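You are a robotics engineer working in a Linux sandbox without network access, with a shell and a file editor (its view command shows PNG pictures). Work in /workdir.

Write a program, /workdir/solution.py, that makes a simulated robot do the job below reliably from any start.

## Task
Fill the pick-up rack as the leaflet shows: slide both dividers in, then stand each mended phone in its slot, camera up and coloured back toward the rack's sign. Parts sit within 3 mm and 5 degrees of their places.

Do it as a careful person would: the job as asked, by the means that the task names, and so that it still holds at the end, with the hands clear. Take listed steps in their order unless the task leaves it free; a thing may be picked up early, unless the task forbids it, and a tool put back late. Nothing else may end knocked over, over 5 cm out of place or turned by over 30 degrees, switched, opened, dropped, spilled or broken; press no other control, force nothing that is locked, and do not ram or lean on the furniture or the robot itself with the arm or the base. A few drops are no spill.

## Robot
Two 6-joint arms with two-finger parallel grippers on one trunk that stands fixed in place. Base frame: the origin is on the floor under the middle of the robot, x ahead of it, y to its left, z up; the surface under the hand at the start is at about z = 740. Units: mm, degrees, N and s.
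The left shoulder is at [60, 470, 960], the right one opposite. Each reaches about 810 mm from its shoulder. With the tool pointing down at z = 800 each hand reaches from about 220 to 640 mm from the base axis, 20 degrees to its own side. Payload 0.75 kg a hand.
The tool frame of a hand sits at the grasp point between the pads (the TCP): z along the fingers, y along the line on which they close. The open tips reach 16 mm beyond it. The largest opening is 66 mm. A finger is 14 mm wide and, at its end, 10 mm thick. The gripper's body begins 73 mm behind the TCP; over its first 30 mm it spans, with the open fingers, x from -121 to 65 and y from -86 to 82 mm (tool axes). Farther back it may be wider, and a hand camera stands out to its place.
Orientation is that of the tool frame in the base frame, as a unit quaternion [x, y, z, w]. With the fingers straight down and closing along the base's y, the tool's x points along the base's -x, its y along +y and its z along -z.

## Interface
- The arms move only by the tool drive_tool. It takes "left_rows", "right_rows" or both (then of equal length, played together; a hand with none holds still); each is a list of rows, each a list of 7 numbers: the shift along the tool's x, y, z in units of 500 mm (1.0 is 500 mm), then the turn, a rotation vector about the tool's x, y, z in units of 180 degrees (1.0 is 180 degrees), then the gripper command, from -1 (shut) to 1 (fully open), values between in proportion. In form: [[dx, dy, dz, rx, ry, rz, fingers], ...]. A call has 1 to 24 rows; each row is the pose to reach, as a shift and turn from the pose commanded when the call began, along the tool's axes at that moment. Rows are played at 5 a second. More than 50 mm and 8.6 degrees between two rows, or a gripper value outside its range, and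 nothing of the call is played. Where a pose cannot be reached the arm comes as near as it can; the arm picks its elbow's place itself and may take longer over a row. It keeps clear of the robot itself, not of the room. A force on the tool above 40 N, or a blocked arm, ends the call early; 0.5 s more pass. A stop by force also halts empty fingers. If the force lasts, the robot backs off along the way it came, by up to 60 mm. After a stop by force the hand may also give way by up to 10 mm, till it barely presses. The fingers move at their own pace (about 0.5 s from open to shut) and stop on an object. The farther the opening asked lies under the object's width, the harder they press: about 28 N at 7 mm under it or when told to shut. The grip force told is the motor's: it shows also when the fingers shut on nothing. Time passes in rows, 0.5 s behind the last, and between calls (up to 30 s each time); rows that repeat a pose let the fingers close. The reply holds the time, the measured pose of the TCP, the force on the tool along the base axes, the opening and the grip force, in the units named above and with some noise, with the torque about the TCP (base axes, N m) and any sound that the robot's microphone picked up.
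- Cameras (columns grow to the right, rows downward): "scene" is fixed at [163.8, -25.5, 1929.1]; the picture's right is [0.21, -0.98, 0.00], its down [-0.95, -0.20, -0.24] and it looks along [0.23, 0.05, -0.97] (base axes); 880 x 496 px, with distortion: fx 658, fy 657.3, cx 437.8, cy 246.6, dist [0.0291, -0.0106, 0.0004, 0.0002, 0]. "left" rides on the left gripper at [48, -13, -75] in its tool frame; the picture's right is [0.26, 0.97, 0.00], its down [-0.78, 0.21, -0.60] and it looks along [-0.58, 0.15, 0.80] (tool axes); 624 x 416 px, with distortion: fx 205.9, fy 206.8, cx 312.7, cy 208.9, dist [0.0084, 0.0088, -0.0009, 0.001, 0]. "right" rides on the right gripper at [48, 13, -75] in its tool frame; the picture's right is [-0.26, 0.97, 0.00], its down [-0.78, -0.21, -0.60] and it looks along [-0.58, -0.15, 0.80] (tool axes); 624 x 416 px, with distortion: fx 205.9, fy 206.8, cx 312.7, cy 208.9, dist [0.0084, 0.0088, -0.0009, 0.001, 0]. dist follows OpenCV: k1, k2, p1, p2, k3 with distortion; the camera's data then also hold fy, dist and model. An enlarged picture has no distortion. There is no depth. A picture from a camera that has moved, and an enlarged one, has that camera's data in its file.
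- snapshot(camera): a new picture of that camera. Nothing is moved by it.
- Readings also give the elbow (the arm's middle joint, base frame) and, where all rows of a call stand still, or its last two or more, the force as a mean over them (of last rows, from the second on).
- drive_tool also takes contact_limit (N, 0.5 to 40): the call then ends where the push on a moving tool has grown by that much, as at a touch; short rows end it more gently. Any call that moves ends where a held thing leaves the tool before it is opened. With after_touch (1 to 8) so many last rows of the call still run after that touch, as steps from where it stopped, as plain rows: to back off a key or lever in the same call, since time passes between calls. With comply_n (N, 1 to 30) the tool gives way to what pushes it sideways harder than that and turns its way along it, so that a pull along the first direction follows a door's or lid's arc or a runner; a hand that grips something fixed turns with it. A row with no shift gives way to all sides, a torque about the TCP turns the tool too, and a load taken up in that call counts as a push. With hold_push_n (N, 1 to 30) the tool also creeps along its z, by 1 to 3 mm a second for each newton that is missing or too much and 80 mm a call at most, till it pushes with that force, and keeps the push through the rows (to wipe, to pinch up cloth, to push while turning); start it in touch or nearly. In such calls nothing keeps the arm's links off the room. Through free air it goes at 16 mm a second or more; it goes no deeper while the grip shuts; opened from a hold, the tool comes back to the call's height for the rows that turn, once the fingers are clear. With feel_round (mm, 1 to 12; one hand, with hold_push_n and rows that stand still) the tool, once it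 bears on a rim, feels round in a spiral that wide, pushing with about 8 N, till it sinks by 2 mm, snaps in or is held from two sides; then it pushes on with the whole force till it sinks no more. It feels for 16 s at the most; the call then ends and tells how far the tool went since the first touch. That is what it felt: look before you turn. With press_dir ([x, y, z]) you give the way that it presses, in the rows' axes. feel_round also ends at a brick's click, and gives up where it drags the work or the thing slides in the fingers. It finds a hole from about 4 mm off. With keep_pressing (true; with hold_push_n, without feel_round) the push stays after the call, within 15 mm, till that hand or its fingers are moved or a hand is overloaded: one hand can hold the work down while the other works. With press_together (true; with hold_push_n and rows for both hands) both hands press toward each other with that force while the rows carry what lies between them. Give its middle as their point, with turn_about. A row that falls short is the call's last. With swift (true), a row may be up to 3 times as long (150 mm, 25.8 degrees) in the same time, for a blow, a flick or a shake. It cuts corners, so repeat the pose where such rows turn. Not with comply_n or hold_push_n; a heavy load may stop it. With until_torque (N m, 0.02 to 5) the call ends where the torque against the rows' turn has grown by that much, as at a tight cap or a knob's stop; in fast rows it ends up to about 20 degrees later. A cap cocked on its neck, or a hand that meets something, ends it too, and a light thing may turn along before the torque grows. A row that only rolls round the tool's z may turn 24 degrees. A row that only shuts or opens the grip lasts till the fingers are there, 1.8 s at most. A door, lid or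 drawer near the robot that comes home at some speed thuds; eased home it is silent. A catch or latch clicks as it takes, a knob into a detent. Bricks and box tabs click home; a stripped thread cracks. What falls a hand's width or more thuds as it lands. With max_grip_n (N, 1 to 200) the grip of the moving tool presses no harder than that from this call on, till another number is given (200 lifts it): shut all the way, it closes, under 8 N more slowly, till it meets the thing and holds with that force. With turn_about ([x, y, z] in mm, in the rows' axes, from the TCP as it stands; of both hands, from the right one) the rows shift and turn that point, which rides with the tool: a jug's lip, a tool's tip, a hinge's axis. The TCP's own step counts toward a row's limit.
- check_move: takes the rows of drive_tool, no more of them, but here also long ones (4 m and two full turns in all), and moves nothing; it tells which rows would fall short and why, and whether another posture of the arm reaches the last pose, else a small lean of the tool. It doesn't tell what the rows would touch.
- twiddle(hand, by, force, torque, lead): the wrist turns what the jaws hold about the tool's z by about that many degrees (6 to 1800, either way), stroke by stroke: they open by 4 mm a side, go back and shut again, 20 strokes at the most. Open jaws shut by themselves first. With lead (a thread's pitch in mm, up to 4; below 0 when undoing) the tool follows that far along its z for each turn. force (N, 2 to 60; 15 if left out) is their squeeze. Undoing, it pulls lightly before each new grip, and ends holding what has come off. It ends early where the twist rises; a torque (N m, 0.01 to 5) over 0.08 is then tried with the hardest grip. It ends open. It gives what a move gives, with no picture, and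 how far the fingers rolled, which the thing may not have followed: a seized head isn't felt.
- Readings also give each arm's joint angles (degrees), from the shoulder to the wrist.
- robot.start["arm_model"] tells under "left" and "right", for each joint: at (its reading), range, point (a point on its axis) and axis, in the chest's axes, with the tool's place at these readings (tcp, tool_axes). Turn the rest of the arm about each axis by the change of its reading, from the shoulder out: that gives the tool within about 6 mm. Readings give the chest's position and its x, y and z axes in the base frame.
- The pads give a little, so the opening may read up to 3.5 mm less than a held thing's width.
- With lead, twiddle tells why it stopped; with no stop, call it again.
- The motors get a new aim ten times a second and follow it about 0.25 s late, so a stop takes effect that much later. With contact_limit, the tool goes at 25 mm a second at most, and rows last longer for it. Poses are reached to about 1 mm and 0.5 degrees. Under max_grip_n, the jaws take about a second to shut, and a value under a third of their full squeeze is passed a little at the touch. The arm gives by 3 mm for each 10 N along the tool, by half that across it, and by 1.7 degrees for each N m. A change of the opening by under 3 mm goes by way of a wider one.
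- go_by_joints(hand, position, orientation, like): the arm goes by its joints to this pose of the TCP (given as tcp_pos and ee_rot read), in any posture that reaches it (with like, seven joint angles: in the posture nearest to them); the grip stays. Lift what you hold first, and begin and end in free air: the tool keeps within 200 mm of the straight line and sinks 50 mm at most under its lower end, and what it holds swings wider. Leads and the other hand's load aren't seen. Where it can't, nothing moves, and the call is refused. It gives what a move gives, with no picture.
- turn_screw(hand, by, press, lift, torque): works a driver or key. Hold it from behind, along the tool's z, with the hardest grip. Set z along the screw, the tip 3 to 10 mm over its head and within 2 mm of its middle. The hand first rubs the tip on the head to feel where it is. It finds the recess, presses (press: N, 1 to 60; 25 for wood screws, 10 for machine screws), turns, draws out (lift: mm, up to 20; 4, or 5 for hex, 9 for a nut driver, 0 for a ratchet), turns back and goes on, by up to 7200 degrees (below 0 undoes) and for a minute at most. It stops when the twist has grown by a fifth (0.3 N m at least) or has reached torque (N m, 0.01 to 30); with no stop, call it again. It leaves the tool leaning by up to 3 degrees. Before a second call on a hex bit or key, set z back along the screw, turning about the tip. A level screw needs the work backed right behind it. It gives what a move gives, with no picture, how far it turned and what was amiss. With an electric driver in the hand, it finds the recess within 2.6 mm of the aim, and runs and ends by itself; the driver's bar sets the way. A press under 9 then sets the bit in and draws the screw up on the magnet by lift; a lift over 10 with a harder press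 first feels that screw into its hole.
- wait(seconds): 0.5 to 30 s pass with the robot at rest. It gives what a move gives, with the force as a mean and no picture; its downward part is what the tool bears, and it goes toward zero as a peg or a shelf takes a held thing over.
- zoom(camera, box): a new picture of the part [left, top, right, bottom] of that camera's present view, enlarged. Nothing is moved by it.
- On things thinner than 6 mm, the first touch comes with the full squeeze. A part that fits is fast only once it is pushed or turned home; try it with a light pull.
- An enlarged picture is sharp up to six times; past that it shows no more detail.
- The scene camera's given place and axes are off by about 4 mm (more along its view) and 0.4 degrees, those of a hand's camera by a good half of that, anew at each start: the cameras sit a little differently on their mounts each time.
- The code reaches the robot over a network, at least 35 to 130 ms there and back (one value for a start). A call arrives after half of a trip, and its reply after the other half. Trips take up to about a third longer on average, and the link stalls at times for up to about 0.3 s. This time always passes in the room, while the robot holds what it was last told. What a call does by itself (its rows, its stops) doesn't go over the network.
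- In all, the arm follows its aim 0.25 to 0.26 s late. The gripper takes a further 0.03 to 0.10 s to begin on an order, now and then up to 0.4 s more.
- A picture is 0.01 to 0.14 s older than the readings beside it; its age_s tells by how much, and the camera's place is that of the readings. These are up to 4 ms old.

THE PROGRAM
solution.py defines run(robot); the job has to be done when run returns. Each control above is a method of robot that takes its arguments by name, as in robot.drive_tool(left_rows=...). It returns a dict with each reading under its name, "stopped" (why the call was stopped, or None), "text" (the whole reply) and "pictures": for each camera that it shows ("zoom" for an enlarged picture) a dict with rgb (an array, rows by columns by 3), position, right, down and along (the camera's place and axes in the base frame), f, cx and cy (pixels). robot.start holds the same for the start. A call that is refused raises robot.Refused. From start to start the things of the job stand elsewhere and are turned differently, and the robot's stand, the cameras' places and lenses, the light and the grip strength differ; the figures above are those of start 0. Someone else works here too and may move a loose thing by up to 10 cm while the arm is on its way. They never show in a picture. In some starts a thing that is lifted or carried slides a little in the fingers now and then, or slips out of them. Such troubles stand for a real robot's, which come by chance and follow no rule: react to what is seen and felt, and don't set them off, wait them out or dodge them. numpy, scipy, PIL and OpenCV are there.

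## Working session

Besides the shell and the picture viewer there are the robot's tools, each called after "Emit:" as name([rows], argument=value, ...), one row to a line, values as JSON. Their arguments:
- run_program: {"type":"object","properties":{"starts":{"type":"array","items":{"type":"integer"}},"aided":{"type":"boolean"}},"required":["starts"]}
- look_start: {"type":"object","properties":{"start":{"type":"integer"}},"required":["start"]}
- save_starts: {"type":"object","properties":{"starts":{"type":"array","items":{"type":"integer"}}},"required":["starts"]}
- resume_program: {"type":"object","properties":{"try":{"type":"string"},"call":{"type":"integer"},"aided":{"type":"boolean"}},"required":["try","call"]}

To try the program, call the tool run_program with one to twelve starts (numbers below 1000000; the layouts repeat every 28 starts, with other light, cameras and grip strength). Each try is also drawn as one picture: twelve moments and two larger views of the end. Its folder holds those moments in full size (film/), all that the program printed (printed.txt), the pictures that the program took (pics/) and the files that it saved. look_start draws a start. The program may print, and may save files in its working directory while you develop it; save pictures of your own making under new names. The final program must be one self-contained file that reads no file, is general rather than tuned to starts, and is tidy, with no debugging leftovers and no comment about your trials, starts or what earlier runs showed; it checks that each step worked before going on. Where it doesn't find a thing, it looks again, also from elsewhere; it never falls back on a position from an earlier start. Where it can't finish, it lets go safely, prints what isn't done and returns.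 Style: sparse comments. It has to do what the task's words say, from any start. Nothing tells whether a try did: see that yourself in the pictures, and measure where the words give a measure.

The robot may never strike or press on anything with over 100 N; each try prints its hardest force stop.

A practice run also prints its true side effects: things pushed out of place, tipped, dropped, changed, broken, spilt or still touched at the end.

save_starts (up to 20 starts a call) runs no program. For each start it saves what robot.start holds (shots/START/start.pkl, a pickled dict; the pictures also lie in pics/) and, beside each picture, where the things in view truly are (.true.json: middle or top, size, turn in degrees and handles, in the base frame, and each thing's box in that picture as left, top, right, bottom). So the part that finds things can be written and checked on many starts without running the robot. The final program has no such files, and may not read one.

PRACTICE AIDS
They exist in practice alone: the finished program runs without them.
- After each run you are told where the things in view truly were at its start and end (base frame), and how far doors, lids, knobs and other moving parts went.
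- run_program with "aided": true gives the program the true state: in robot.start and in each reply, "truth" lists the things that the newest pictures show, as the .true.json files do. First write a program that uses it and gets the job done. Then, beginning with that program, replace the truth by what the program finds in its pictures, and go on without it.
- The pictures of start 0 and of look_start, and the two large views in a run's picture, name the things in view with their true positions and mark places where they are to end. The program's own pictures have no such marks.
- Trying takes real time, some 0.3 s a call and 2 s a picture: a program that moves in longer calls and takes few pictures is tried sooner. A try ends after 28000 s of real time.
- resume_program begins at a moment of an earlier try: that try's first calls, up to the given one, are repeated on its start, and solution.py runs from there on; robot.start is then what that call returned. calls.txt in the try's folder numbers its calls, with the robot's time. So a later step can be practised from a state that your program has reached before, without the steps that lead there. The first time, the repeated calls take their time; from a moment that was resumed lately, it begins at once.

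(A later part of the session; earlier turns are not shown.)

```bash
cd /workdir/dev; sed -n 1,400p p9_job.py
```

```text
# ---------------------------------------------------------------- the hands' skills

CARRY = {"left": [-48, 18, 78, 0, 84], "right": [62, 35, 55, 0, 85]}


def cheapest(costs, fits):
    return next((k for k in np.argsort(costs)[:np.isfinite(costs).sum()] if fits(k)), None)


class Hands:
    def __init__(self, robot):
        self.rig = Rig(robot)
        self.bench = Bench(self.rig)
        self.left, self.right = self.arms = self.rig.left, self.rig.right
        self.rack, self.rng = self.bench.rack, np.random.default_rng(0)
        self.berths = {arm: self.berth(arm) for arm in self.arms}

    def berth(self, arm):
        """Where an empty hand waits: swung outward, as far as it takes to give the scene camera a free view."""
        eye, shoulder = self.rig.cameras["scene"].T[:3, 3], SHOULDER[arm.side]
        rays = lattice(box(215, 700, -580, 480, TABLE, TABLE), 15) - eye
        poses = [pose(rz(np.copysign(swing, shoulder[1])), shoulder) @ pose(ry(180), (325, 0, 70))
                 for swing in (45, 70, 90, 110)]
        return min(poses, key=lambda T: np.sum(Solid(arm_pieces(arm, arm.joints(T))).cast(eye, rays)[0] < 1))

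    def other(self, arm):
        return self.left if arm is self.right else self.right

    def go(self, arm, T, floor=TABLE + 40):
        world = self.bench.world([self.other(arm)], floor=floor)
        x, y = self.bench.edge
        over_table = Solid([box(x + 90, 640, y + 120, 480, 0, 1000)])
        for speed in 0.8 if arm.load else 1, 0.5, 0.4, 0.3, 0.3:
            if not self.rig.drive(arm, find_path(world, arm, arm.joints(T), over_table, self.rng), speed):
                return
            if not arm.stretched():
                break
        raise Trouble(f"the {arm.side} arm was stopped on its way")

    def park(self, arm, floor=TABLE + 40):
        """Out of the way; a load stays over the table."""
        T = arm.tool(np.r_[CARRY[arm.side], arm.q[5]]) if arm.load else self.berths[arm]
        if apart(arm.tool(), T)[0] > 50:
            self.go(arm, T, floor)

    def go_to_view(self, arm, target, distance, wanted):
        """Takes a camera to a roomy place to see a point from; wanted rates joint angles and camera poses."""
        self.park(self.other(arm))
        turn = Rotation.from_euler("ZYZ", self.rng.uniform([-180, 125, -180], [180, 180, 180], (2000, 3)), True)
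        C = np.array([pose(R) for R in turn.as_matrix()]) @ arm.lens
        C[:, :3, 3] = target - C[:, :3, :3] @ unit(np.array([0, -0.46, 1])) * distance
        q, world = arm.joints(C @ inv(arm.lens)), self.bench.world([self.other(arm)])
        best = cheapest(strain(q) + duration(q, arm.q) / 30 + wanted(q, C),
                        lambda k: arm_gap(world, arm, q[k], OPEN) > 45)
        if best is None:
            raise Trouble(f"no place for the {arm.side} camera to look from")
        self.go(arm, arm.tool(q[best]))

    def look(self, arm, thing, least=0.55):
        """Measures a thing at rest with a hand's camera. The load and the phones in it may hide the rack."""
        here = SimpleNamespace(camera=arm.side, q=arm.q, T=arm.tool() @ arm.lens)
        slack = np.linalg.norm(self.rig.calibration.doubt(here)[3:])
        view = self.bench.zoom(arm.side, self.bench.extent(thing), 14 + 9 * slack)
        fit = self.bench.measure(thing, view)
        if fit.quality >= least:
            self.bench.note(thing, view, fit)
        elif not (thing is self.rack and arm.load and fit.points < 60):
            raise Trouble(f"the {thing.name} is not where it was")
        return view, fit

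    def fit_lens(self, arm):
        """The camera's true place on the hand, from how it sees the fingers."""
        fingers = np.vstack([TIPS * [1, 0, 9], TIPS * [1, 1.6, -1]])
        view = self.rig.zoom(arm.side, apply(arm.tool(), fingers))
        view.blockers = []
        return fit_outline(view, fingers_solid(arm.width), inv(arm.mount), np.diag([2] * 3 + [0.05] * 3),
                           COLOURS["finger"])

    def calibrate(self, arm, thing, distance):
        """Looks at one thing from five different postures; the scene camera shows that it stayed put."""
        lenses, visited, failures, calibration = [], [], 0, self.rig.calibration

        def novelty(q, C):
            if not visited:
                return abs(q[:, 3:] - [0, 80, 0]).sum(1) / 50
            return -np.linalg.norm((q[:, None] - visited) / [20, 20, 30, 30, 15, 80], axis=2).min(1).clip(0, 4)

        above, before = self.bench.from_above(thing)
        calibration.begin(arm, thing, above, before)
        self.bench.note(thing, above, before)
        arm.opening = OPEN
        while len(visited) - failures < 5:
            self.go_to_view(arm, thing.points().mean(0), distance, novelty)
            visited.append(arm.q)
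            if len(lenses) < 3:
                lenses.append(self.fit_lens(arm))
                best = max(lenses, key=lambda fit: fit.quality)
                arm.lens = inv(best.M) if best.quality > 0.5 else arm.mount
            try:
                view, fit = self.look(arm, thing, 0.66 - 0.03 * failures)
                calibration.add(arm, view, fit)
                self.bench.note(thing, view, fit)
            except Trouble:
                failures += 1
                if failures > 3:
                    raise
        self.park(arm)
        after = self.bench.from_above(thing)[1]
        bearings = [unit(apply(fit.M, thing.block).mean(0)) for fit in (before, after)]
        if np.linalg.norm(bearings[0] - bearings[1]) * after.M[2, 3] > 3:
            raise Trouble(f"the {thing.name} has moved")

    def inspect_load(self, arm, free=True):
        """Measures how the load lies in the fingers: as it was seized, slid a little or, in free air, turned far."""
        thing, grasp = arm.load, arm.grasp
        view = self.bench.zoom(arm.side, apply(arm.load_pose(), thing.hull_points), 30)

        def attempt(slide, turn=0):
            G = arm.seized @ PADS @ pose(ry(turn)) @ inv(PADS)
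            root = spread((G @ PADS, [1.2 * slide, 0.8, slide, 3.5 if grasp.width > 20 else 0.6, 1.3 * slide, 0.6]))
            fit = self.bench.fit(thing, view, view.T @ inv(arm.lens) @ inv(G), root)
            between_pads = thing.solid.distance((inv(arm.lens @ fit.M) @ PADS)[:3, 3]) < 6
            return fit._replace(quality=fit.quality * between_pads)

        fit = still = attempt(1)
        if still.points < 25 and not free:
            return
        slid = attempt(6)
        if slid.quality > max(still.quality + 0.04, 0.7 * still.quality + 0.25):
            fit = slid
        if fit.quality < 0.5 and free:
            view = self.bench.zoom(arm.side, apply(arm.tool(), box(-90, 90, -50, 50, -20, 120)))
            turned = max((attempt(7, turn) for turn in range(-80, 81, 20)), key=lambda fit: fit.quality)
            fit = turned if turned.quality > 0.6 else fit
        arm.askew = arm.askew + 1 if fit.quality < 0.35 else 0
        if arm.askew:
            raise Trouble(f"the {thing.name} lies askew in the {arm.side} hand")
        arm.grasp = grasp._replace(G=inv(arm.lens @ fit.M))
        if fit is not still:
            arm.seized = arm.grasp.G
        thing.pose = arm.load_pose()

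    def close_on(self, arm, thing, grasp, look):
        """From the standoff: looks again, moves in and shuts the fingers."""
        clear, wide = overlap(thing.solid, grasp), grasp.width > 20
        tips = TIPS * [1, grasp.opening / OPEN, 1]
        self.rig.line(arm, thing.pose @ grasp.G @ shift(z=-clear - 10))
        look()
        T = thing.pose @ grasp.G

        def miss(back, tolerance):
            return abs((apply(shift(z=back) @ inv(T) @ arm.tool(), tips) - tips) / tolerance).max()

        self.rig.settle(arm, T @ shift(z=-clear), lambda: miss(clear, [4, 1.3 if wide else 2.5, 4]),
                        T @ shift(z=-clear - 12))
        try:
            # A first short step shows whether a fingertip has come down on top of it.
            for back in [clear - 15] * int(clear > 22) + [0]:
                self.rig.settle(arm, T @ shift(z=-back), lambda: miss(back, [6, 2.5, 4 if back else 2]), None,
                                0.25, False, 2)
                if miss(back, [10, 5, np.clip(bite(grasp.G) - 2.8, 2, 5) if wide else 5]) > 1:
                    raise Trouble(f"the fingers do not get round the {thing.name}")
            G = inv(thing.pose) @ arm.tool()
            self.rig.grip(arm, 0, ease=True)
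            if not arm.holds(grasp):
                raise Trouble(f"the fingers did not get the {thing.name}")
        except Trouble:
            thing.misses.append(T)
            self.let_go(arm, grasp.opening, clear + 25)
            raise
        arm.load, arm.seized, arm.askew = thing, squared(G), 0
        arm.grasp = grasp._replace(G=arm.seized)
        thing.seat, thing.checked, thing.sought, thing.misses, thing.blanks = None, False, False, [], []
        thing.expect(arm.load_pose())

    def let_go(self, arm, opening, distance):
        arm.load = None
        self.rig.grip(arm, opening)
        self.rig.line(arm, arm.tool() @ shift(z=-distance), 0.4, free=False)

    def put_back(self, arm):
        """Sets a divider down in its stand and a phone on bare table, as low and as level as the grip allows."""
        thing, G, opening = arm.load, arm.grasp.G, arm.grasp.opening
        if thing.solid is DIVIDER:
            P, cost = thing.home @ np.array([pose(rx(lean)) for lean in range(-40, 41, 4)]), 0
            level = apply(thing.home, thing.block)[:, 2].min()
        else:
            tilts = self.rng.normal(size=(5000, 3)) * [1, 1, 0] * self.rng.choice([1, 12, 35], (5000, 1))
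            P = np.array([pose(rz(self.rng.uniform(0, 360)) @ rot(tilt) @ ry(self.rng.choice([0, 180])))
                          for tilt in tilts])
            P[:, :2, 3], level = self.rng.uniform(self.bench.edge + 90, [560, 450], (len(P), 2)), TABLE
            cost = 30 * (self.bench.ground_under(apply(P, thing.hull_points), 15) > TABLE).mean(1)
            cost += 14 * (P[:, 2, 2] < 0) + np.linalg.norm(abs(P[:, :2, 3]) - [430, 200], axis=1) / 50
        lowest = apply(P, np.vstack([thing.block, apply(G, hand_model(round(opening)).solid.points)]))[..., 2].min(1)
        P[:, 2, 3] += level + 2 - lowest
        q = arm.joints(np.array([P @ G, shift(z=50) @ P @ G, P @ G @ shift(z=-40)]))
        world, load = self.bench.world([self.other(arm)], floor=TABLE - 30), thing if thing.solid is PHONE else None
        best = cheapest(cost + strain(q).max(0) + (P[:, 2, 3] - level) / 2,
                        lambda k: arm_gap(world, arm, q[:, k], opening, arm.grasp, load).min() > (12 if load else 0))
        if best is None:
            raise Trouble(f"no way to lay the {thing.name} down")
        self.go(arm, shift(z=50) @ P[best] @ G)
        self.rig.line(arm, P[best] @ G, 0.2, free=False)
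        thing.expect(None)
        self.let_go(arm, opening, 40)

    def drag(self, thing):
        """Presses shut fingertips on a phone that is too far off or hemmed in, and draws it nearer and clear."""
        arm = min(self.arms, key=lambda arm: np.linalg.norm(thing.pose[:3, 3] - SHOULDER[arm.side]))
        world, out = self.bench.world(but=[thing], floor=TABLE - 30), thing.pose[:3, 3] - SHOULDER[arm.side]
        bearing, start = np.degrees(np.arctan2(out[1], out[0])), thing.pose
        moves = np.array([pose(p=-length * rz(bearing + angle)[:, 0])
                          for angle in range(-75, 76, 15) for length in (30, 50)])
        P = moves @ start
        gaps = np.array([world.distance(apply(start + share * (P - start), thing.hull_points)).min(1)
                         for share in (0, 0.3, 0.6, 1)])
        cost = np.linalg.norm(P[:, :3, 3] - SHOULDER[arm.side], axis=1).clip(620) / 3 + (20 - gaps[-1]).clip(0)
        cost += 20 * (self.bench.ground_under(apply(P, AROUND)) > TABLE).mean(1)
        cost[(gaps[1:].min(0) < np.minimum(gaps[0] - 3, 2)) | (P[:, :2, 3] < self.bench.edge + 50).any(1)] = np.inf
        move = moves[np.argmin(cost + self.rng.uniform(0, 4, len(cost)))]
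        thing.misses = []
        options = np.array(list(product((0, 15, -15, 30, -30, 45, -45), (10, 20, 30, 40, 48))))
        T = np.array([pose(rz(bearing) @ ry(180 - tilt), apply(start, [0, y, 0]) + [0, 0, 4]) for y, tilt in options])
        T = T @ shift(-PAD_X - 4, 0, -TIP)
        q = arm.joints(np.array([T, shift(z=50) @ T, move @ T]))
        best = cheapest(strain(q).max(0) + abs(options).sum(1) / 10,
                        lambda k: arm_gap(world, arm, q[:, k], 0).min() > 0)
        if best is None or cost.min() == np.inf:
            raise Trouble(f"the {thing.name} is out of reach")
        self.park(self.other(arm))
        arm.opening = 0
        self.go(arm, shift(z=50) @ T[best])
        self.look(arm, thing)
        T = shift(*(thing.pose - start)[:3, 3]) @ T[best]
        thing.expect(None)
        try:
            self.rig.line(arm, shift(z=5) @ T, 0.3)
            # Aimed this far below the surface, the soft arm presses with about 10 N.
            self.rig.drive(arm, subdivide(arm.joints(shift(z=-22) @ np.array([T, move @ T])), 1), 0.15, free=False)
        finally:
            self.rig.line(arm, shift(z=55) @ arm.tool(), 0.3, free=False)

    def in_the_air(self):
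        """Many poses of a load over the table, and the place that is best for it."""
        P = np.array([pose(R) for R in Rotation.random(3000, self.rng).as_matrix()])
        middle = np.array([self.bench.edge[0] + 200, 0, 880])
        P[:, :3, 3] = middle + self.rng.uniform([-70, -120, 0], [90, 160, 170], (3000, 3))
        return P, middle

    def show(self, arm):
        """Holds a phone's back up to the scene camera to tell which end has the lenses."""
        self.park(self.other(arm))
        thing, P, world = arm.load, self.in_the_air()[0], self.bench.world([self.other(arm)])
        q = arm.joints(P @ arm.grasp.G)
        eye = unit(self.rig.cameras["scene"].T[:3, 3] - P[:, :3, 3])
        best = cheapest(strain(q) + duration(q, arm.q) / 20 + 15 * (1 - (P[:, :3, 2] * eye).sum(1)),
                        lambda k: arm_gap(world, arm, q[k], OPEN, arm.grasp, thing) > 30)
        if best is None:
            raise Trouble(f"no way to show the {thing.name}")
        self.go(arm, arm.tool(q[best]))
        self.inspect_load(arm)
        thing.expect(arm.load_pose(), ROUGH)
        view, fit = self.bench.from_above(thing)
        turn = thing.weigh_ends(camera_end(view, fit.M))
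        arm.seized, arm.grasp = turn @ arm.seized, arm.grasp._replace(G=turn @ arm.grasp.G)
        thing.end += 0.4

    def meeting(self, giver, taker, grasp):
        """A pose of the load over the table that both hands reach with ease, or None."""
        (P, middle), world = self.in_the_air(), self.bench.world()
        for scale in 1, 0.5, 0:
            q = [arm.joints(np.array([P @ G, P @ G @ shift(z=-STANDOFF)]))
                 for arm, G in ((giver, giver.grasp.G), (taker, grasp.G))]
            cost = strain(q[0]).max(0) + strain(q[1]).max(0) + duration(q[0][0], giver.q) / 12
            cost += np.linalg.norm((P[:, :3, 3] - middle) / [70, 150, 50], axis=1)
            best = np.argsort(cost)[:80]
            gap = np.minimum(arm_gap(world, giver, q[0][:, best], OPEN, giver.grasp, giver.load),
                             arm_gap(world, taker, q[1][:, best], OPEN)).min(0)
            a, b = (bone_points(arm.bones(angles[0, best])) for arm, angles in zip((giver, taker), q))
            gap = np.minimum(gap, np.linalg.norm(a[:, :, None] - b[:, None], axis=3).min((1, 2)) - 2 * BONE)
            cost = cost[best] + np.where(gap > 20, np.clip(50 - gap, 0, 50) / 8, np.inf)
            P = P[best[np.argsort(cost)[:min(10, np.isfinite(cost).sum())]]]
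            if not len(P) or not scale:
                return P[0] if len(P) else None
            steps = self.rng.normal(size=(60, 6)) * scale * [25, 25, 25, 10, 10, 10]
            P = np.concatenate([P] + [P @ twist(step) for step in steps])


# ---------------------------------------------------------------- the job


def entry(thing):
    """How far over its seat a thing is just clear of the rack."""
    if thing.solid is DIVIDER:
        return STEPS[0] - GROOVE_FLOOR
    row = SLOT_Y.index(thing.place[1, 3])
    return STEPS[row] - SLOT_FLOORS[row]


def seating(thing, grasps):
    """The tool's poses over a slot and on its way back, in the rack's frame."""
    seated = thing.place @ np.array([grasp.G for grasp in grasps])
    return np.array([shift(z=z) @ seated for z in (0, entry(thing), entry(thing) + 25)] + [seated @ shift(z=-35)])


def crowding(world, T, grasp, least=-1.5):
    gap = hand_gap(world, T, grasp.width + 8, 4).min()
    return max(7 - gap, 0) + 5 * max(2 - gap, 0) if gap > least else np.inf


class Job(Hands):
    drawn = False

    def final_costs(self, thing, grasps, least=-1.5):
        """What it costs the right hand to seat a thing with each of these grasps."""
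        world, T = self.bench.world(but=[thing], floor=TABLE), self.rack.pose @ seating(thing, grasps)
        cost = strain(self.right.joints(T)).max(0)
        for k in np.flatnonzero(np.isfinite(cost)):
            cost[k] += crowding(world, T[:, k], grasps[k], least)
        return cost

    def rack_costs(self, poses):
        """How hard the awkward slots are to fill, for each of these poses of the empty rack."""
        pieces, total = list(RACK.corners), 0
        for thing in sum(self.steps(), []):
            grasps = DIVIDER_GRASPS if thing.solid is DIVIDER else FINALS
            T, world = seating(thing, grasps), Solid(pieces)
            cost = np.array([grasp.cost + crowding(world, T[:, k], grasp) for k, grasp in enumerate(grasps)])
            T, cost = T[:, cost < 40], cost[cost < 40]
            total += (cost + strain(self.right.joints(poses[:, None, None] @ T)).max(1)).min(1).clip(8, 120) - 8
            pieces.append(apply(thing.place, thing.block))
        return total

    def handier_pose(self):
        """A pose close by for the empty rack, if its slots are much easier to reach there."""
        steps = [(x, y, turn) for x, y, turn in product(*[range(-36, 37, 12)] * 2, range(-18, 19, 6))
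                 if np.hypot(x, y) < 37]
        steps = np.array(sorted(steps, key=np.linalg.norm))
        P = np.array([shift(x, y) @ self.rack.pose @ pose(rz(turn)) for x, y, turn in steps])
        world = self.bench.world(but=[self.rack] + self.bench.riders(self.rack), floor=TABLE - 30)
        points = apply(P, self.rack.hull_points)
        gap, inset = world.distance(points).min(1), (points[..., :2] - self.bench.edge).min((1, 2))
        cost = self.rack_costs(P) + np.linalg.norm(steps, axis=1) / 12
        cost[(gap < min(gap[0], 15)) | (inset < min(inset[0], 0))] = np.inf
        return P[cost.argmin()] if cost.min() < cost[0] - 12 else None

    def draw_rack_near(self):
        """Slides the rack by the top of its back wall: once at most, and only while it holds no phone."""
        if self.drawn or any(phone.seat is not None for phone in self.bench.phones):
            return
        goal = self.handier_pose()
        if goal is None:
            return
        arm, wall = self.right, Thing("rack's back wall", WALL, "rack")
        ends = np.array([self.rack.pose, goal]) @ WALL_PLACE
        T = ends[:, None] @ np.array([grasp.G for grasp in WALL_GRASPS])
        q, world = arm.joints(np.vstack([T, T @ shift(z=-STANDOFF)])), self.bench.world(but=[self.rack])
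        best = cheapest(strain(q).max(0) + abs(q[1] - q[0]).max(1) / 10 + [grasp.cost for grasp in WALL_GRASPS],
                        lambda k: arm_gap(world, arm, q[::2, k], 30).min() > 10)
        if best is None:
            return

        def look():
            self.look(arm, self.rack, 0.45)
            wall.expect(self.rack.pose @ WALL_PLACE)

        grasp = WALL_GRASPS[best]
        self.park(self.left)
        arm.opening = grasp.opening
        self.go(arm, T[0, best] @ shift(z=-STANDOFF))
        look()
        self.close_on(arm, wall, grasp, look)
        self.drawn = True
        try:
            self.rig.line(arm, shift(z=1) @ pose(rz(heading(goal) - heading(self.rack.pose)), goal[:3, 3])
                          @ shift(*-self.rack.pose[:3, 3]) @ arm.tool(), 0.15, free=False)
        finally:
            self.rack.pose = levelled(arm.tool() @ inv(arm.grasp.G) @ inv(WALL_PLACE))
            self.let_go(arm, grasp.opening, 60)
        self.recover()

    def ground_costs(self, T, bites):
        """For picking poses: the hand's body must clear the ground, and a fingertip may land on a mat's block."""
        body, heels = apply(T, hand_model(OPEN).body), apply(T, HEELS)
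        room = (body[..., 2] - self.bench.ground_under(body, 8)).min(1)
        blocked = (np.minimum(self.bench.ground_under(heels), MAT) - heels[..., 2]).max(1).clip(0)
        return np.where(room > 0, (8 - room).clip(0) / 1.5, np.inf) + 2 * (5.5 - bites + blocked).clip(0, 4)

    def choose_grasp(self, thing, keep=None):
        """The arm and grasp that make for the easiest way from where a thing lies to its place."""
        divider = thing.solid is DIVIDER
        grasps = DIVIDER_GRASPS if divider else top_grasps(thing.pose)
        to_go = None if divider else costs_to_go(self.final_costs(thing, FINALS))
        G = np.array([grasp.G for grasp in grasps]).reshape(-1, 4, 4)
        T, options = thing.pose @ G, []
        own = np.array([grasp.cost for grasp in grasps])
        own += self.final_costs(thing, grasps) if divider else self.ground_costs(T, bite(G))
        for arm in [self.right] if divider else self.arms:
```

```bash
cd /workdir/dev; sed -n 400,800p p9_job.py
```

```text
        for arm in [self.right] if divider else self.arms:
            q = arm.joints(np.array([T, T @ shift(z=-STANDOFF)]))
            cost = strain(q).max(0) + own + (0 if divider else (to_go[arm.side] + TAKE_COSTS).min())
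            for miss in thing.misses:
                cost += 6 * np.exp(-np.linalg.norm((T - miss)[:, :3, 2:] * [60, 1], axis=(1, 2)) / 15)
            if keep:
                cost += np.minimum(abs(q[0] - keep[1]).max(1) / 6, 6) if arm is keep[0] else 6
            options += [(cost[k], arm, grasps[k], q[:, k]) for k in np.flatnonzero(np.isfinite(cost))]
        world, best = self.bench.world(but=[thing], floor=TABLE - 30), (np.inf, None, None)
        for cost, arm, grasp, q in sorted(options, key=lambda option: option[0]):
            if cost >= best[0]:
                break
            gap = arm_gap(world, arm, q, grasp.opening).min()
            if gap < 0.5 and arm_gap(world, arm, q, grasp.opening, spare=0).min() < (-3 if keep else -6):
                continue
            cost += max(8 - gap, 0) / 1.5 + 3 * max(2 - gap, 0)
            if not divider and cost < best[0]:
                rest = to_go[arm.side] - (to_go[arm.side] + TAKE_COSTS).min()
                cost += (meeting_costs(grasp, cost + rest + TAKE_COSTS < best[0]) + rest).min()
            if cost < best[0]:
                best = cost, arm, grasp
        if best[0] == np.inf and (divider or to_go["left"].min() == np.inf):
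            raise Trouble(f"no way to take the {thing.name} to its place")
        return best[1:]

    def go_beside(self, thing):
        """Takes the right hand's camera to where it sees the side of a divider."""
        others = [apply(inv(thing.pose), t.pose[:3, 3]) for t in self.bench.resting(thing) if t.solid is DIVIDER]
        sides = [-np.sign(p[0]) for p in others if np.linalg.norm(p) < 70] or [1, -1]

        def wanted(q, C):
            across = unit(apply(inv(thing.pose), C[:, :3, 3]))[:, 0]
            return 20 * np.clip(0.6 - np.max([side * across for side in sides], 0), 0, 1)

        self.go_to_view(self.right, thing.points().mean(0), 240, wanted)

    def go_in_front(self, aside):
        """Takes the right hand's camera to where it sees the phones' backs, with the rack across the picture."""
        middle = self.rack.pose @ shift(z=95)

        def wanted(q, C):
            C = inv(middle) @ C
            return 12 * np.linalg.norm(unit(C[:, :3, 3]) - [aside, -0.5, 0.85], axis=1) + 6 * abs(C[:, 0, 1])

        self.go_to_view(self.right, middle[:3, 3], 255, wanted)

    def view_divider(self, thing):
        """Tells its high end from its low end."""
        self.go_beside(thing)
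        view = self.bench.zoom("right", thing.points(), 30)
        fit = max((self.bench.fit(thing, view, thing.pose @ pose(rz(flip)), np.diag(STANDING)) for flip in (0, 180)),
                  key=lambda fit: fit.quality)
        if fit.quality < 0.45:
            raise Trouble(f"the {thing.name} is not where it was")
        self.bench.note(thing, view, fit)

    def sight(self, arm, thing, grasp):
        try:
            view, fit = self.look(arm, thing)
        except Trouble:
            thing.misses.append(thing.pose @ grasp.G)
            thing.blanks.append(thing.pose)
            raise
        if thing.solid is PHONE:
            thing.weigh_ends(camera_end(view, fit.M))

    def pick(self, thing):
        if thing.solid is DIVIDER:
            self.view_divider(thing)
        else:
            self.bench.survey_ground(self.bench.overview())
        keep = None
        for _ in range(4):
            arm, grasp = self.choose_grasp(thing, keep)
            if thing.solid is PHONE and (arm is None or len(thing.misses) > 3):
                return self.drag(thing)
            T = thing.pose @ grasp.G @ shift(z=-STANDOFF)
            distance, angle = apart(arm.tool(), T)
            if keep and distance < 25 and angle < 15:
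                break
            self.park(self.other(arm))
            arm.opening = grasp.opening
            if thing.misses and not keep and thing.solid is PHONE:
                self.go_to_view(arm, thing.pose[:3, 3], 190, lambda q, C: 8 * C[:, 2, 2])
            else:
                self.go(arm, T)
            self.sight(arm, thing, grasp)
            keep = arm, arm.joints(thing.pose @ grasp.G)
        else:
            raise Trouble(f"no steady view of the {thing.name}")
        thing.home = thing.pose if thing.home is None else thing.home
        self.close_on(arm, thing, grasp, lambda: self.look(arm, thing, 0.5))
        self.rig.line(arm, shift(z=45) @ arm.tool(), 0.4, free=False)
        self.inspect_load(arm)

    def hand_over(self, giver):
        taker, thing = self.other(giver), giver.load
        self.park(taker)
        for _ in range(3):
            to_go = costs_to_go(self.final_costs(thing, FINALS))[giver.side]
            cost = meeting_costs(giver.grasp, np.isfinite(to_go)) + to_go
            plans = ((TAKES[k], self.meeting(giver, taker, TAKES[k])) for k in np.argsort(cost)[:8] if cost[k] < np.inf)
            grasp, P = next((plan for plan in plans if plan[1] is not None), (None, None))
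            if grasp is None:
                raise Trouble(f"no way to pass the {thing.name} on")
            planned = giver.grasp.G
            self.go(giver, P @ planned)
            self.inspect_load(giver)
            if apart(planned, giver.grasp.G)[0] < 8:
                break
        thing.expect(giver.load_pose(), np.array([4, 4, 4, 2, 2, 2.0]))
        taker.opening = grasp.opening
        self.go(taker, thing.pose @ grasp.G @ shift(z=-STANDOFF))
        self.look(taker, thing, 0.45)
        self.close_on(taker, thing, grasp, lambda: self.look(taker, thing, 0.45))
        self.let_go(giver, giver.grasp.opening, STANDOFF)
        self.inspect_load(taker)

    def over(self, thing, offset, lean=0.0):
        """The tool's pose that holds the load so far off its seat, in the rack's axes, leaning toward the sign."""
        return self.rack.pose @ shift(*offset) @ thing.place @ pose(rx(lean)) @ self.right.grasp.G

    def foot_error(self, thing, T):
        """How far the ends of the load's foot are from where this pose of the tool would have them."""
        foot = np.array([[0, -52, 0], [0, 52, 0]] if thing.solid is DIVIDER else [[-22, -62.5, 0], [22, -62.5, 0]])
        foot = apply(inv(self.right.grasp.G), foot)
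        return (apply(self.right.tool(), foot) - apply(T, foot)) @ self.rack.pose[:3, :3]

    def hover(self, thing, T, tolerance, free):
        self.rig.settle(self.right, T, lambda: abs(self.foot_error(thing, T) / tolerance).max(), shift(z=11) @ T,
                        0.3, free)

    def lower(self, thing, T, patience):
        """One step down; False if the load bears on something. Long steps against a rim would tip the rack."""
        self.rig.line(self.right, T, 0.25, free=False)
        short = self.foot_error(thing, T)[:, 2].mean() - patience
        return short < (2.5 if self.right.upward_force > max(self.right.drags) + 3 else 7.5)

    def insert(self, thing):
        arm, rim, divider = self.right, entry(thing), thing.solid is DIVIDER
        self.park(self.left)
        self.go(arm, self.over(thing, (0, 0, rim + 25)))
        for attempt, (across, along) in enumerate(((0, 0), (0, 1.5), (1.5, 1), (-1.5, 2), (0, 3))):
            self.inspect_load(arm)
            self.look(arm, self.rack, 0.4)
            if self.final_costs(thing, [arm.grasp], -4)[0] == np.inf:
                arm.grasp = arm.grasp._replace(final=False)
                return
            if divider:
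                # It clears the back wall, then rides down it, leaning so that its toe clears the front wall.
                lean = 2.5 + along
                steps = [self.over(thing, (across, -3 - along, rim + z), lean) for z in (6, -10, -18)]
                steps += [self.over(thing, (0, 2 + along, z), lean) for z in (52, 33, 26, 18)]
                steps.append(self.over(thing, (0, 0, 6), 1))
            else:
                steps = [self.over(thing, (0, across, z)) for z in (rim + 8, rim - 8, rim - 16)]
                steps.append(self.over(thing, (0, 0, 6)))
            self.hover(thing, steps[0], [0.9, 2.2, 3.5] if divider else [3, 1.2, 3.5], True)
            if all(self.lower(thing, step, attempt / 2) for step in steps[1:]):
                return self.seat(thing)
            self.rig.line(arm, shift(z=17) @ steps[0], 0.3, free=False)
        arm.grasp = arm.grasp._replace(final=not divider)
        raise Trouble(f"the {thing.name} does not go in")

    def seat(self, thing, by_sight=True):
        """Sets the load down in the middle of its slot, lets go and measures how it stands."""
        arm, phone = self.right, thing.solid is PHONE

        def error():
            return self.foot_error(thing, self.over(thing, (0, 0, 0))).mean(0)

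        for attempt in range(4 if phone else 1):
            if phone:
                if by_sight:
                    self.inspect_load(arm, free=False)
                    self.look(arm, self.rack, 0.36)
                    if (abs(error()[:2]) > [14, 7]).any():
                        raise Trouble(f"the {thing.name} seems to be beside its slot")
                if attempt and abs(error() / [0.9, 1.3, 4]).max() < 1 + 0.3 * attempt:
                    break
                self.hover(thing, self.over(thing, (0, 0, 5)), [0.9, 1.5, 4], False)
            self.rig.line(arm, self.over(thing, (0, 0, -2.5)), 0.2, free=False)
        if error()[2] > 8:
            raise Trouble(f"the {thing.name} does not go home")
        thing.seat = inv(self.rack.pose) @ arm.load_pose()
        thing.expect(arm.load_pose())
        self.let_go(arm, self.release_opening(thing, arm.grasp), 45)
        self.review(thing)

    def release_opening(self, thing, grasp):
        world, T = self.bench.world(but=[thing], floor=TABLE), thing.pose @ grasp.G
        openings = np.minimum(grasp.width + np.array([10, 14, 18]), OPEN)
        return max(o for o in openings if o == openings[0] or hand_gap(world, T, o, 0) > 4)

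    def check(self, thing, view):
        """Measures how a thing stands, in a picture in which the rack has just been measured."""
        home = self.rack.pose @ thing.place
        if thing.solid is DIVIDER:
            fit = self.bench.fit(thing, view, home, np.diag([0.6, 1.2, 2, 0.6, 0.8, 0.4]))
        else:
            # A phone either stands upright or has tipped over against one wall of its slot.
            foot = home @ shift(np.clip((thing.seat - thing.place)[0, 3], -10, 10), -62.5)
            fit, *tipped = (self.bench.fit(thing, view, foot @ pose(rx(lean), (0, 0, -0.3 * lean)) @ shift(y=62.5),
                                           spread((shift(y=-62.5), [3.5, 0.3, 1.2, 0.2 + abs(lean) / 5, 0.6, 0.2])))
                            for lean in (0, 5, -5))
            fit = max([fit] + [f for f in tipped if f.quality > fit.quality + 0.08], key=lambda f: f.quality)
        if fit.quality > 0.55:
            thing.expect(view.T @ fit.M)
            thing.seat, thing.checked = inv(self.rack.pose) @ thing.pose, True
        return fit.quality > 0.55

    def rack_views(self, thing):
        """Pictures in which the rack has been measured, the best for this thing first."""
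        if thing.solid is PHONE:
            for arm in self.arms:
                self.park(arm)
            view = self.bench.survey_rack()
            if view:
                yield view
        for aside in 0, 0.35, -0.35:
            if thing.solid is DIVIDER:
                self.go_beside(thing)
            else:
                self.go_in_front(aside)
            yield self.look(self.right, self.rack, 0.45)[0]

    def review(self, thing):
        """Measures how a thing stands in the rack, and from above also the phones that a hand may have brushed."""
        thing.checked = False
        for view in self.rack_views(thing):
            for other in self.bench.riders(self.rack):
                if other is thing or other.solid is PHONE and view.camera == "scene":
                    self.check(other, view)
            if thing.checked:
                return
        thing.pose = thing.seat = None
        raise Trouble(f"the {thing.name} does not stand in its slot")

    def straighten(self, thing):
        """Takes hold of a thing in its slot, shifts it by what it was seen to be off and sets it down again."""
        arm, grasps = self.right, DIVIDER_GRASPS if thing.solid is DIVIDER else TAKES[len(RELAYS):]
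        cost = self.final_costs(thing, grasps) + [grasp.cost for grasp in grasps]
        if cost.min() == np.inf:
            raise Trouble(f"no room to take the {thing.name} again")
        grasp = grasps[np.argmin(cost + duration(arm.joints(thing.pose @ np.array([g.G for g in grasps])), arm.q) / 4)]
        grasp = grasp._replace(opening=self.release_opening(thing, grasp))
        self.park(self.left)
        arm.opening = grasp.opening
        self.go(arm, thing.pose @ grasp.G @ shift(z=-50))
        self.close_on(arm, thing, grasp, lambda: self.look(arm, thing, 0.45))
        self.rig.line(arm, shift(z=5) @ arm.tool(), 0.25, free=False)
        self.seat(thing, by_sight=False)

    def place(self, thing):
        """Does whatever is left to do, from wherever the thing is."""
        again, phone = 0, thing.solid is PHONE
        for _ in range(16):
            holder = self.bench.holder(thing)
            if holder and (holder.askew > 1 or not phone and not holder.grasp.final):
                self.put_back(holder)
                self.recover()
            elif holder and phone and thing.end < 1:
                self.show(holder)
            elif holder is self.right and holder.grasp.final:
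                self.insert(thing)
            elif holder:
                self.hand_over(holder)
            elif thing.pose is None:
                self.search(thing)
            elif thing.seat is None:
                self.pick(thing)
            elif not thing.checked:
                self.review(thing)
            elif thing.in_place(2.2 + 0.2 * again if phone else 3, 3.5):
                return
            else:
                again += 1
                self.straighten(thing)
        raise Trouble(f"the {thing.name} does not come to its place")

    def search(self, thing):
        """Looks for a thing on the table, then with the hands' cameras. Once handled, it may be face down or seated."""
        def found(camera):
            top, sides = self.bench.overview(camera), 1 + (thing.solid is PHONE and thing.home is not None)
            return any(self.bench.find(thing, top, face_down=side) for side in range(sides))

        for arm in self.arms:
            self.park(arm)
        if found("scene"):
            return
        if thing.home is not None and not thing.sought:
            thing.seat, thing.pose, thing.sought = thing.place, self.rack.pose @ thing.place, True
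            return self.review(thing)
        for arm, side in (self.right, -1), (self.left, 1):
            for x, y in () if arm.load else ((480, 120), (480, 400)):
                self.go_to_view(arm, np.array([x, side * y, TABLE]), 330, lambda q, C: 10 * C[:, 2, 2])
                if found(arm.side):
                    return
        raise Trouble(f"the {thing.name} is not to be seen")

    def back_off(self):
        """Draws a load straight out of the rack, and empty fingers straight back from what they are near."""
        for arm in sorted(self.arms, key=lambda arm: arm.load is not None):
            try:
                if arm.load:
                    rise = self.over(arm.load, (0, 0, entry(arm.load) + 25))[:3, 3] - arm.tool()[:3, 3]
                    if arm is self.right and np.linalg.norm(rise[:2]) < 80 and rise[2] > 5:
                        self.rig.line(arm, shift(z=rise[2]) @ arm.tool(), 0.3, free=False)
                elif arm_gap(self.bench.world([self.other(arm)]), arm, arm.q, arm.width) < 15:
                    self.let_go(arm, min(max(arm.opening, arm.width + 10, 18), OPEN), 50)
            except Trouble as trouble:
                print(f"Backing off another way: {trouble}.")
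            self.park(arm)

    def recover(self):
        self.back_off()
        self.bench.survey()

    def persist(self, step, *things):
        for attempt in range(6):
            try:
                if attempt:
                    self.recover()
                return step(*things)
            except Trouble as trouble:
                if attempt == 5:
                    raise
                print(f"Trying again: {trouble}.")

    def calibrate_on_best(self, arm):
        bright = [t for t in self.bench.resting() if t.solid is PHONE and t.colour != "black"]
        if arm is self.right and self.rack.pose is not None:
            self.calibrate(arm, self.rack, 300)
        elif bright:
            handy = [400, SHOULDER[arm.side][1] / 2]
            self.calibrate(arm, min(bright, key=lambda t: np.linalg.norm(t.pose[:2, 3] - handy)), 210)
        else:
            raise Trouble("no phone is to be seen")

    def prepare(self):
        for arm in self.right, self.left:
            self.rig.anchor(arm)
            self.park(arm, TABLE + 120)
        self.bench.survey()

    def steps(self):
        """The leaflet's steps; within each, what stands farthest comes first."""
        def reach(thing):
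            return np.linalg.norm((self.rack.pose @ thing.place)[:2, 3] - SHOULDER["right"][:2])

        return [sorted(step, key=reach, reverse=True) for step in [self.bench.dividers] + self.bench.rows]

    def work(self):
        self.persist(self.prepare)
        for arm in self.right, self.left:
            self.persist(self.calibrate_on_best, arm)
        self.persist(self.bench.survey)
        if self.rack.pose is None:
            self.persist(self.search, self.rack)
        for number in 2 * [0, 1, 2, 3]:
            self.attempt(self.draw_rack_near)
            for thing in 3 * self.steps()[number]:
                if not thing.in_place(2.7, 4.5):
                    self.attempt(self.place, thing)
            if not all(divider.checked for divider in self.bench.dividers):
                raise Trouble("the dividers are not in")

    def attempt(self, step, *things):
        try:
            self.persist(step, *things)
        except Trouble as trouble:
            print(f"Leaving it for now: {trouble}.")
            self.leave()

    def leave(self):
        """Empties the hands and takes them clear."""
        try:
            self.persist(self.empty_hands)
        except Trouble as trouble:
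            print(f"The hands are not clear: {trouble}.")

    def empty_hands(self):
        self.back_off()
        for arm in self.arms:
            if arm.load:
                self.put_back(arm)
                self.recover()


def run(robot):
    job = Job(robot)
    try:
        job.work()
    except Trouble as trouble:
        print(f"Giving up: {trouble}.")
    job.leave()
    undone = [thing.name for thing in job.bench.dividers + job.bench.phones if not thing.in_place()]
    print("Not in place: " + ", ".join(undone) + "." if undone else "The rack is filled.")
```

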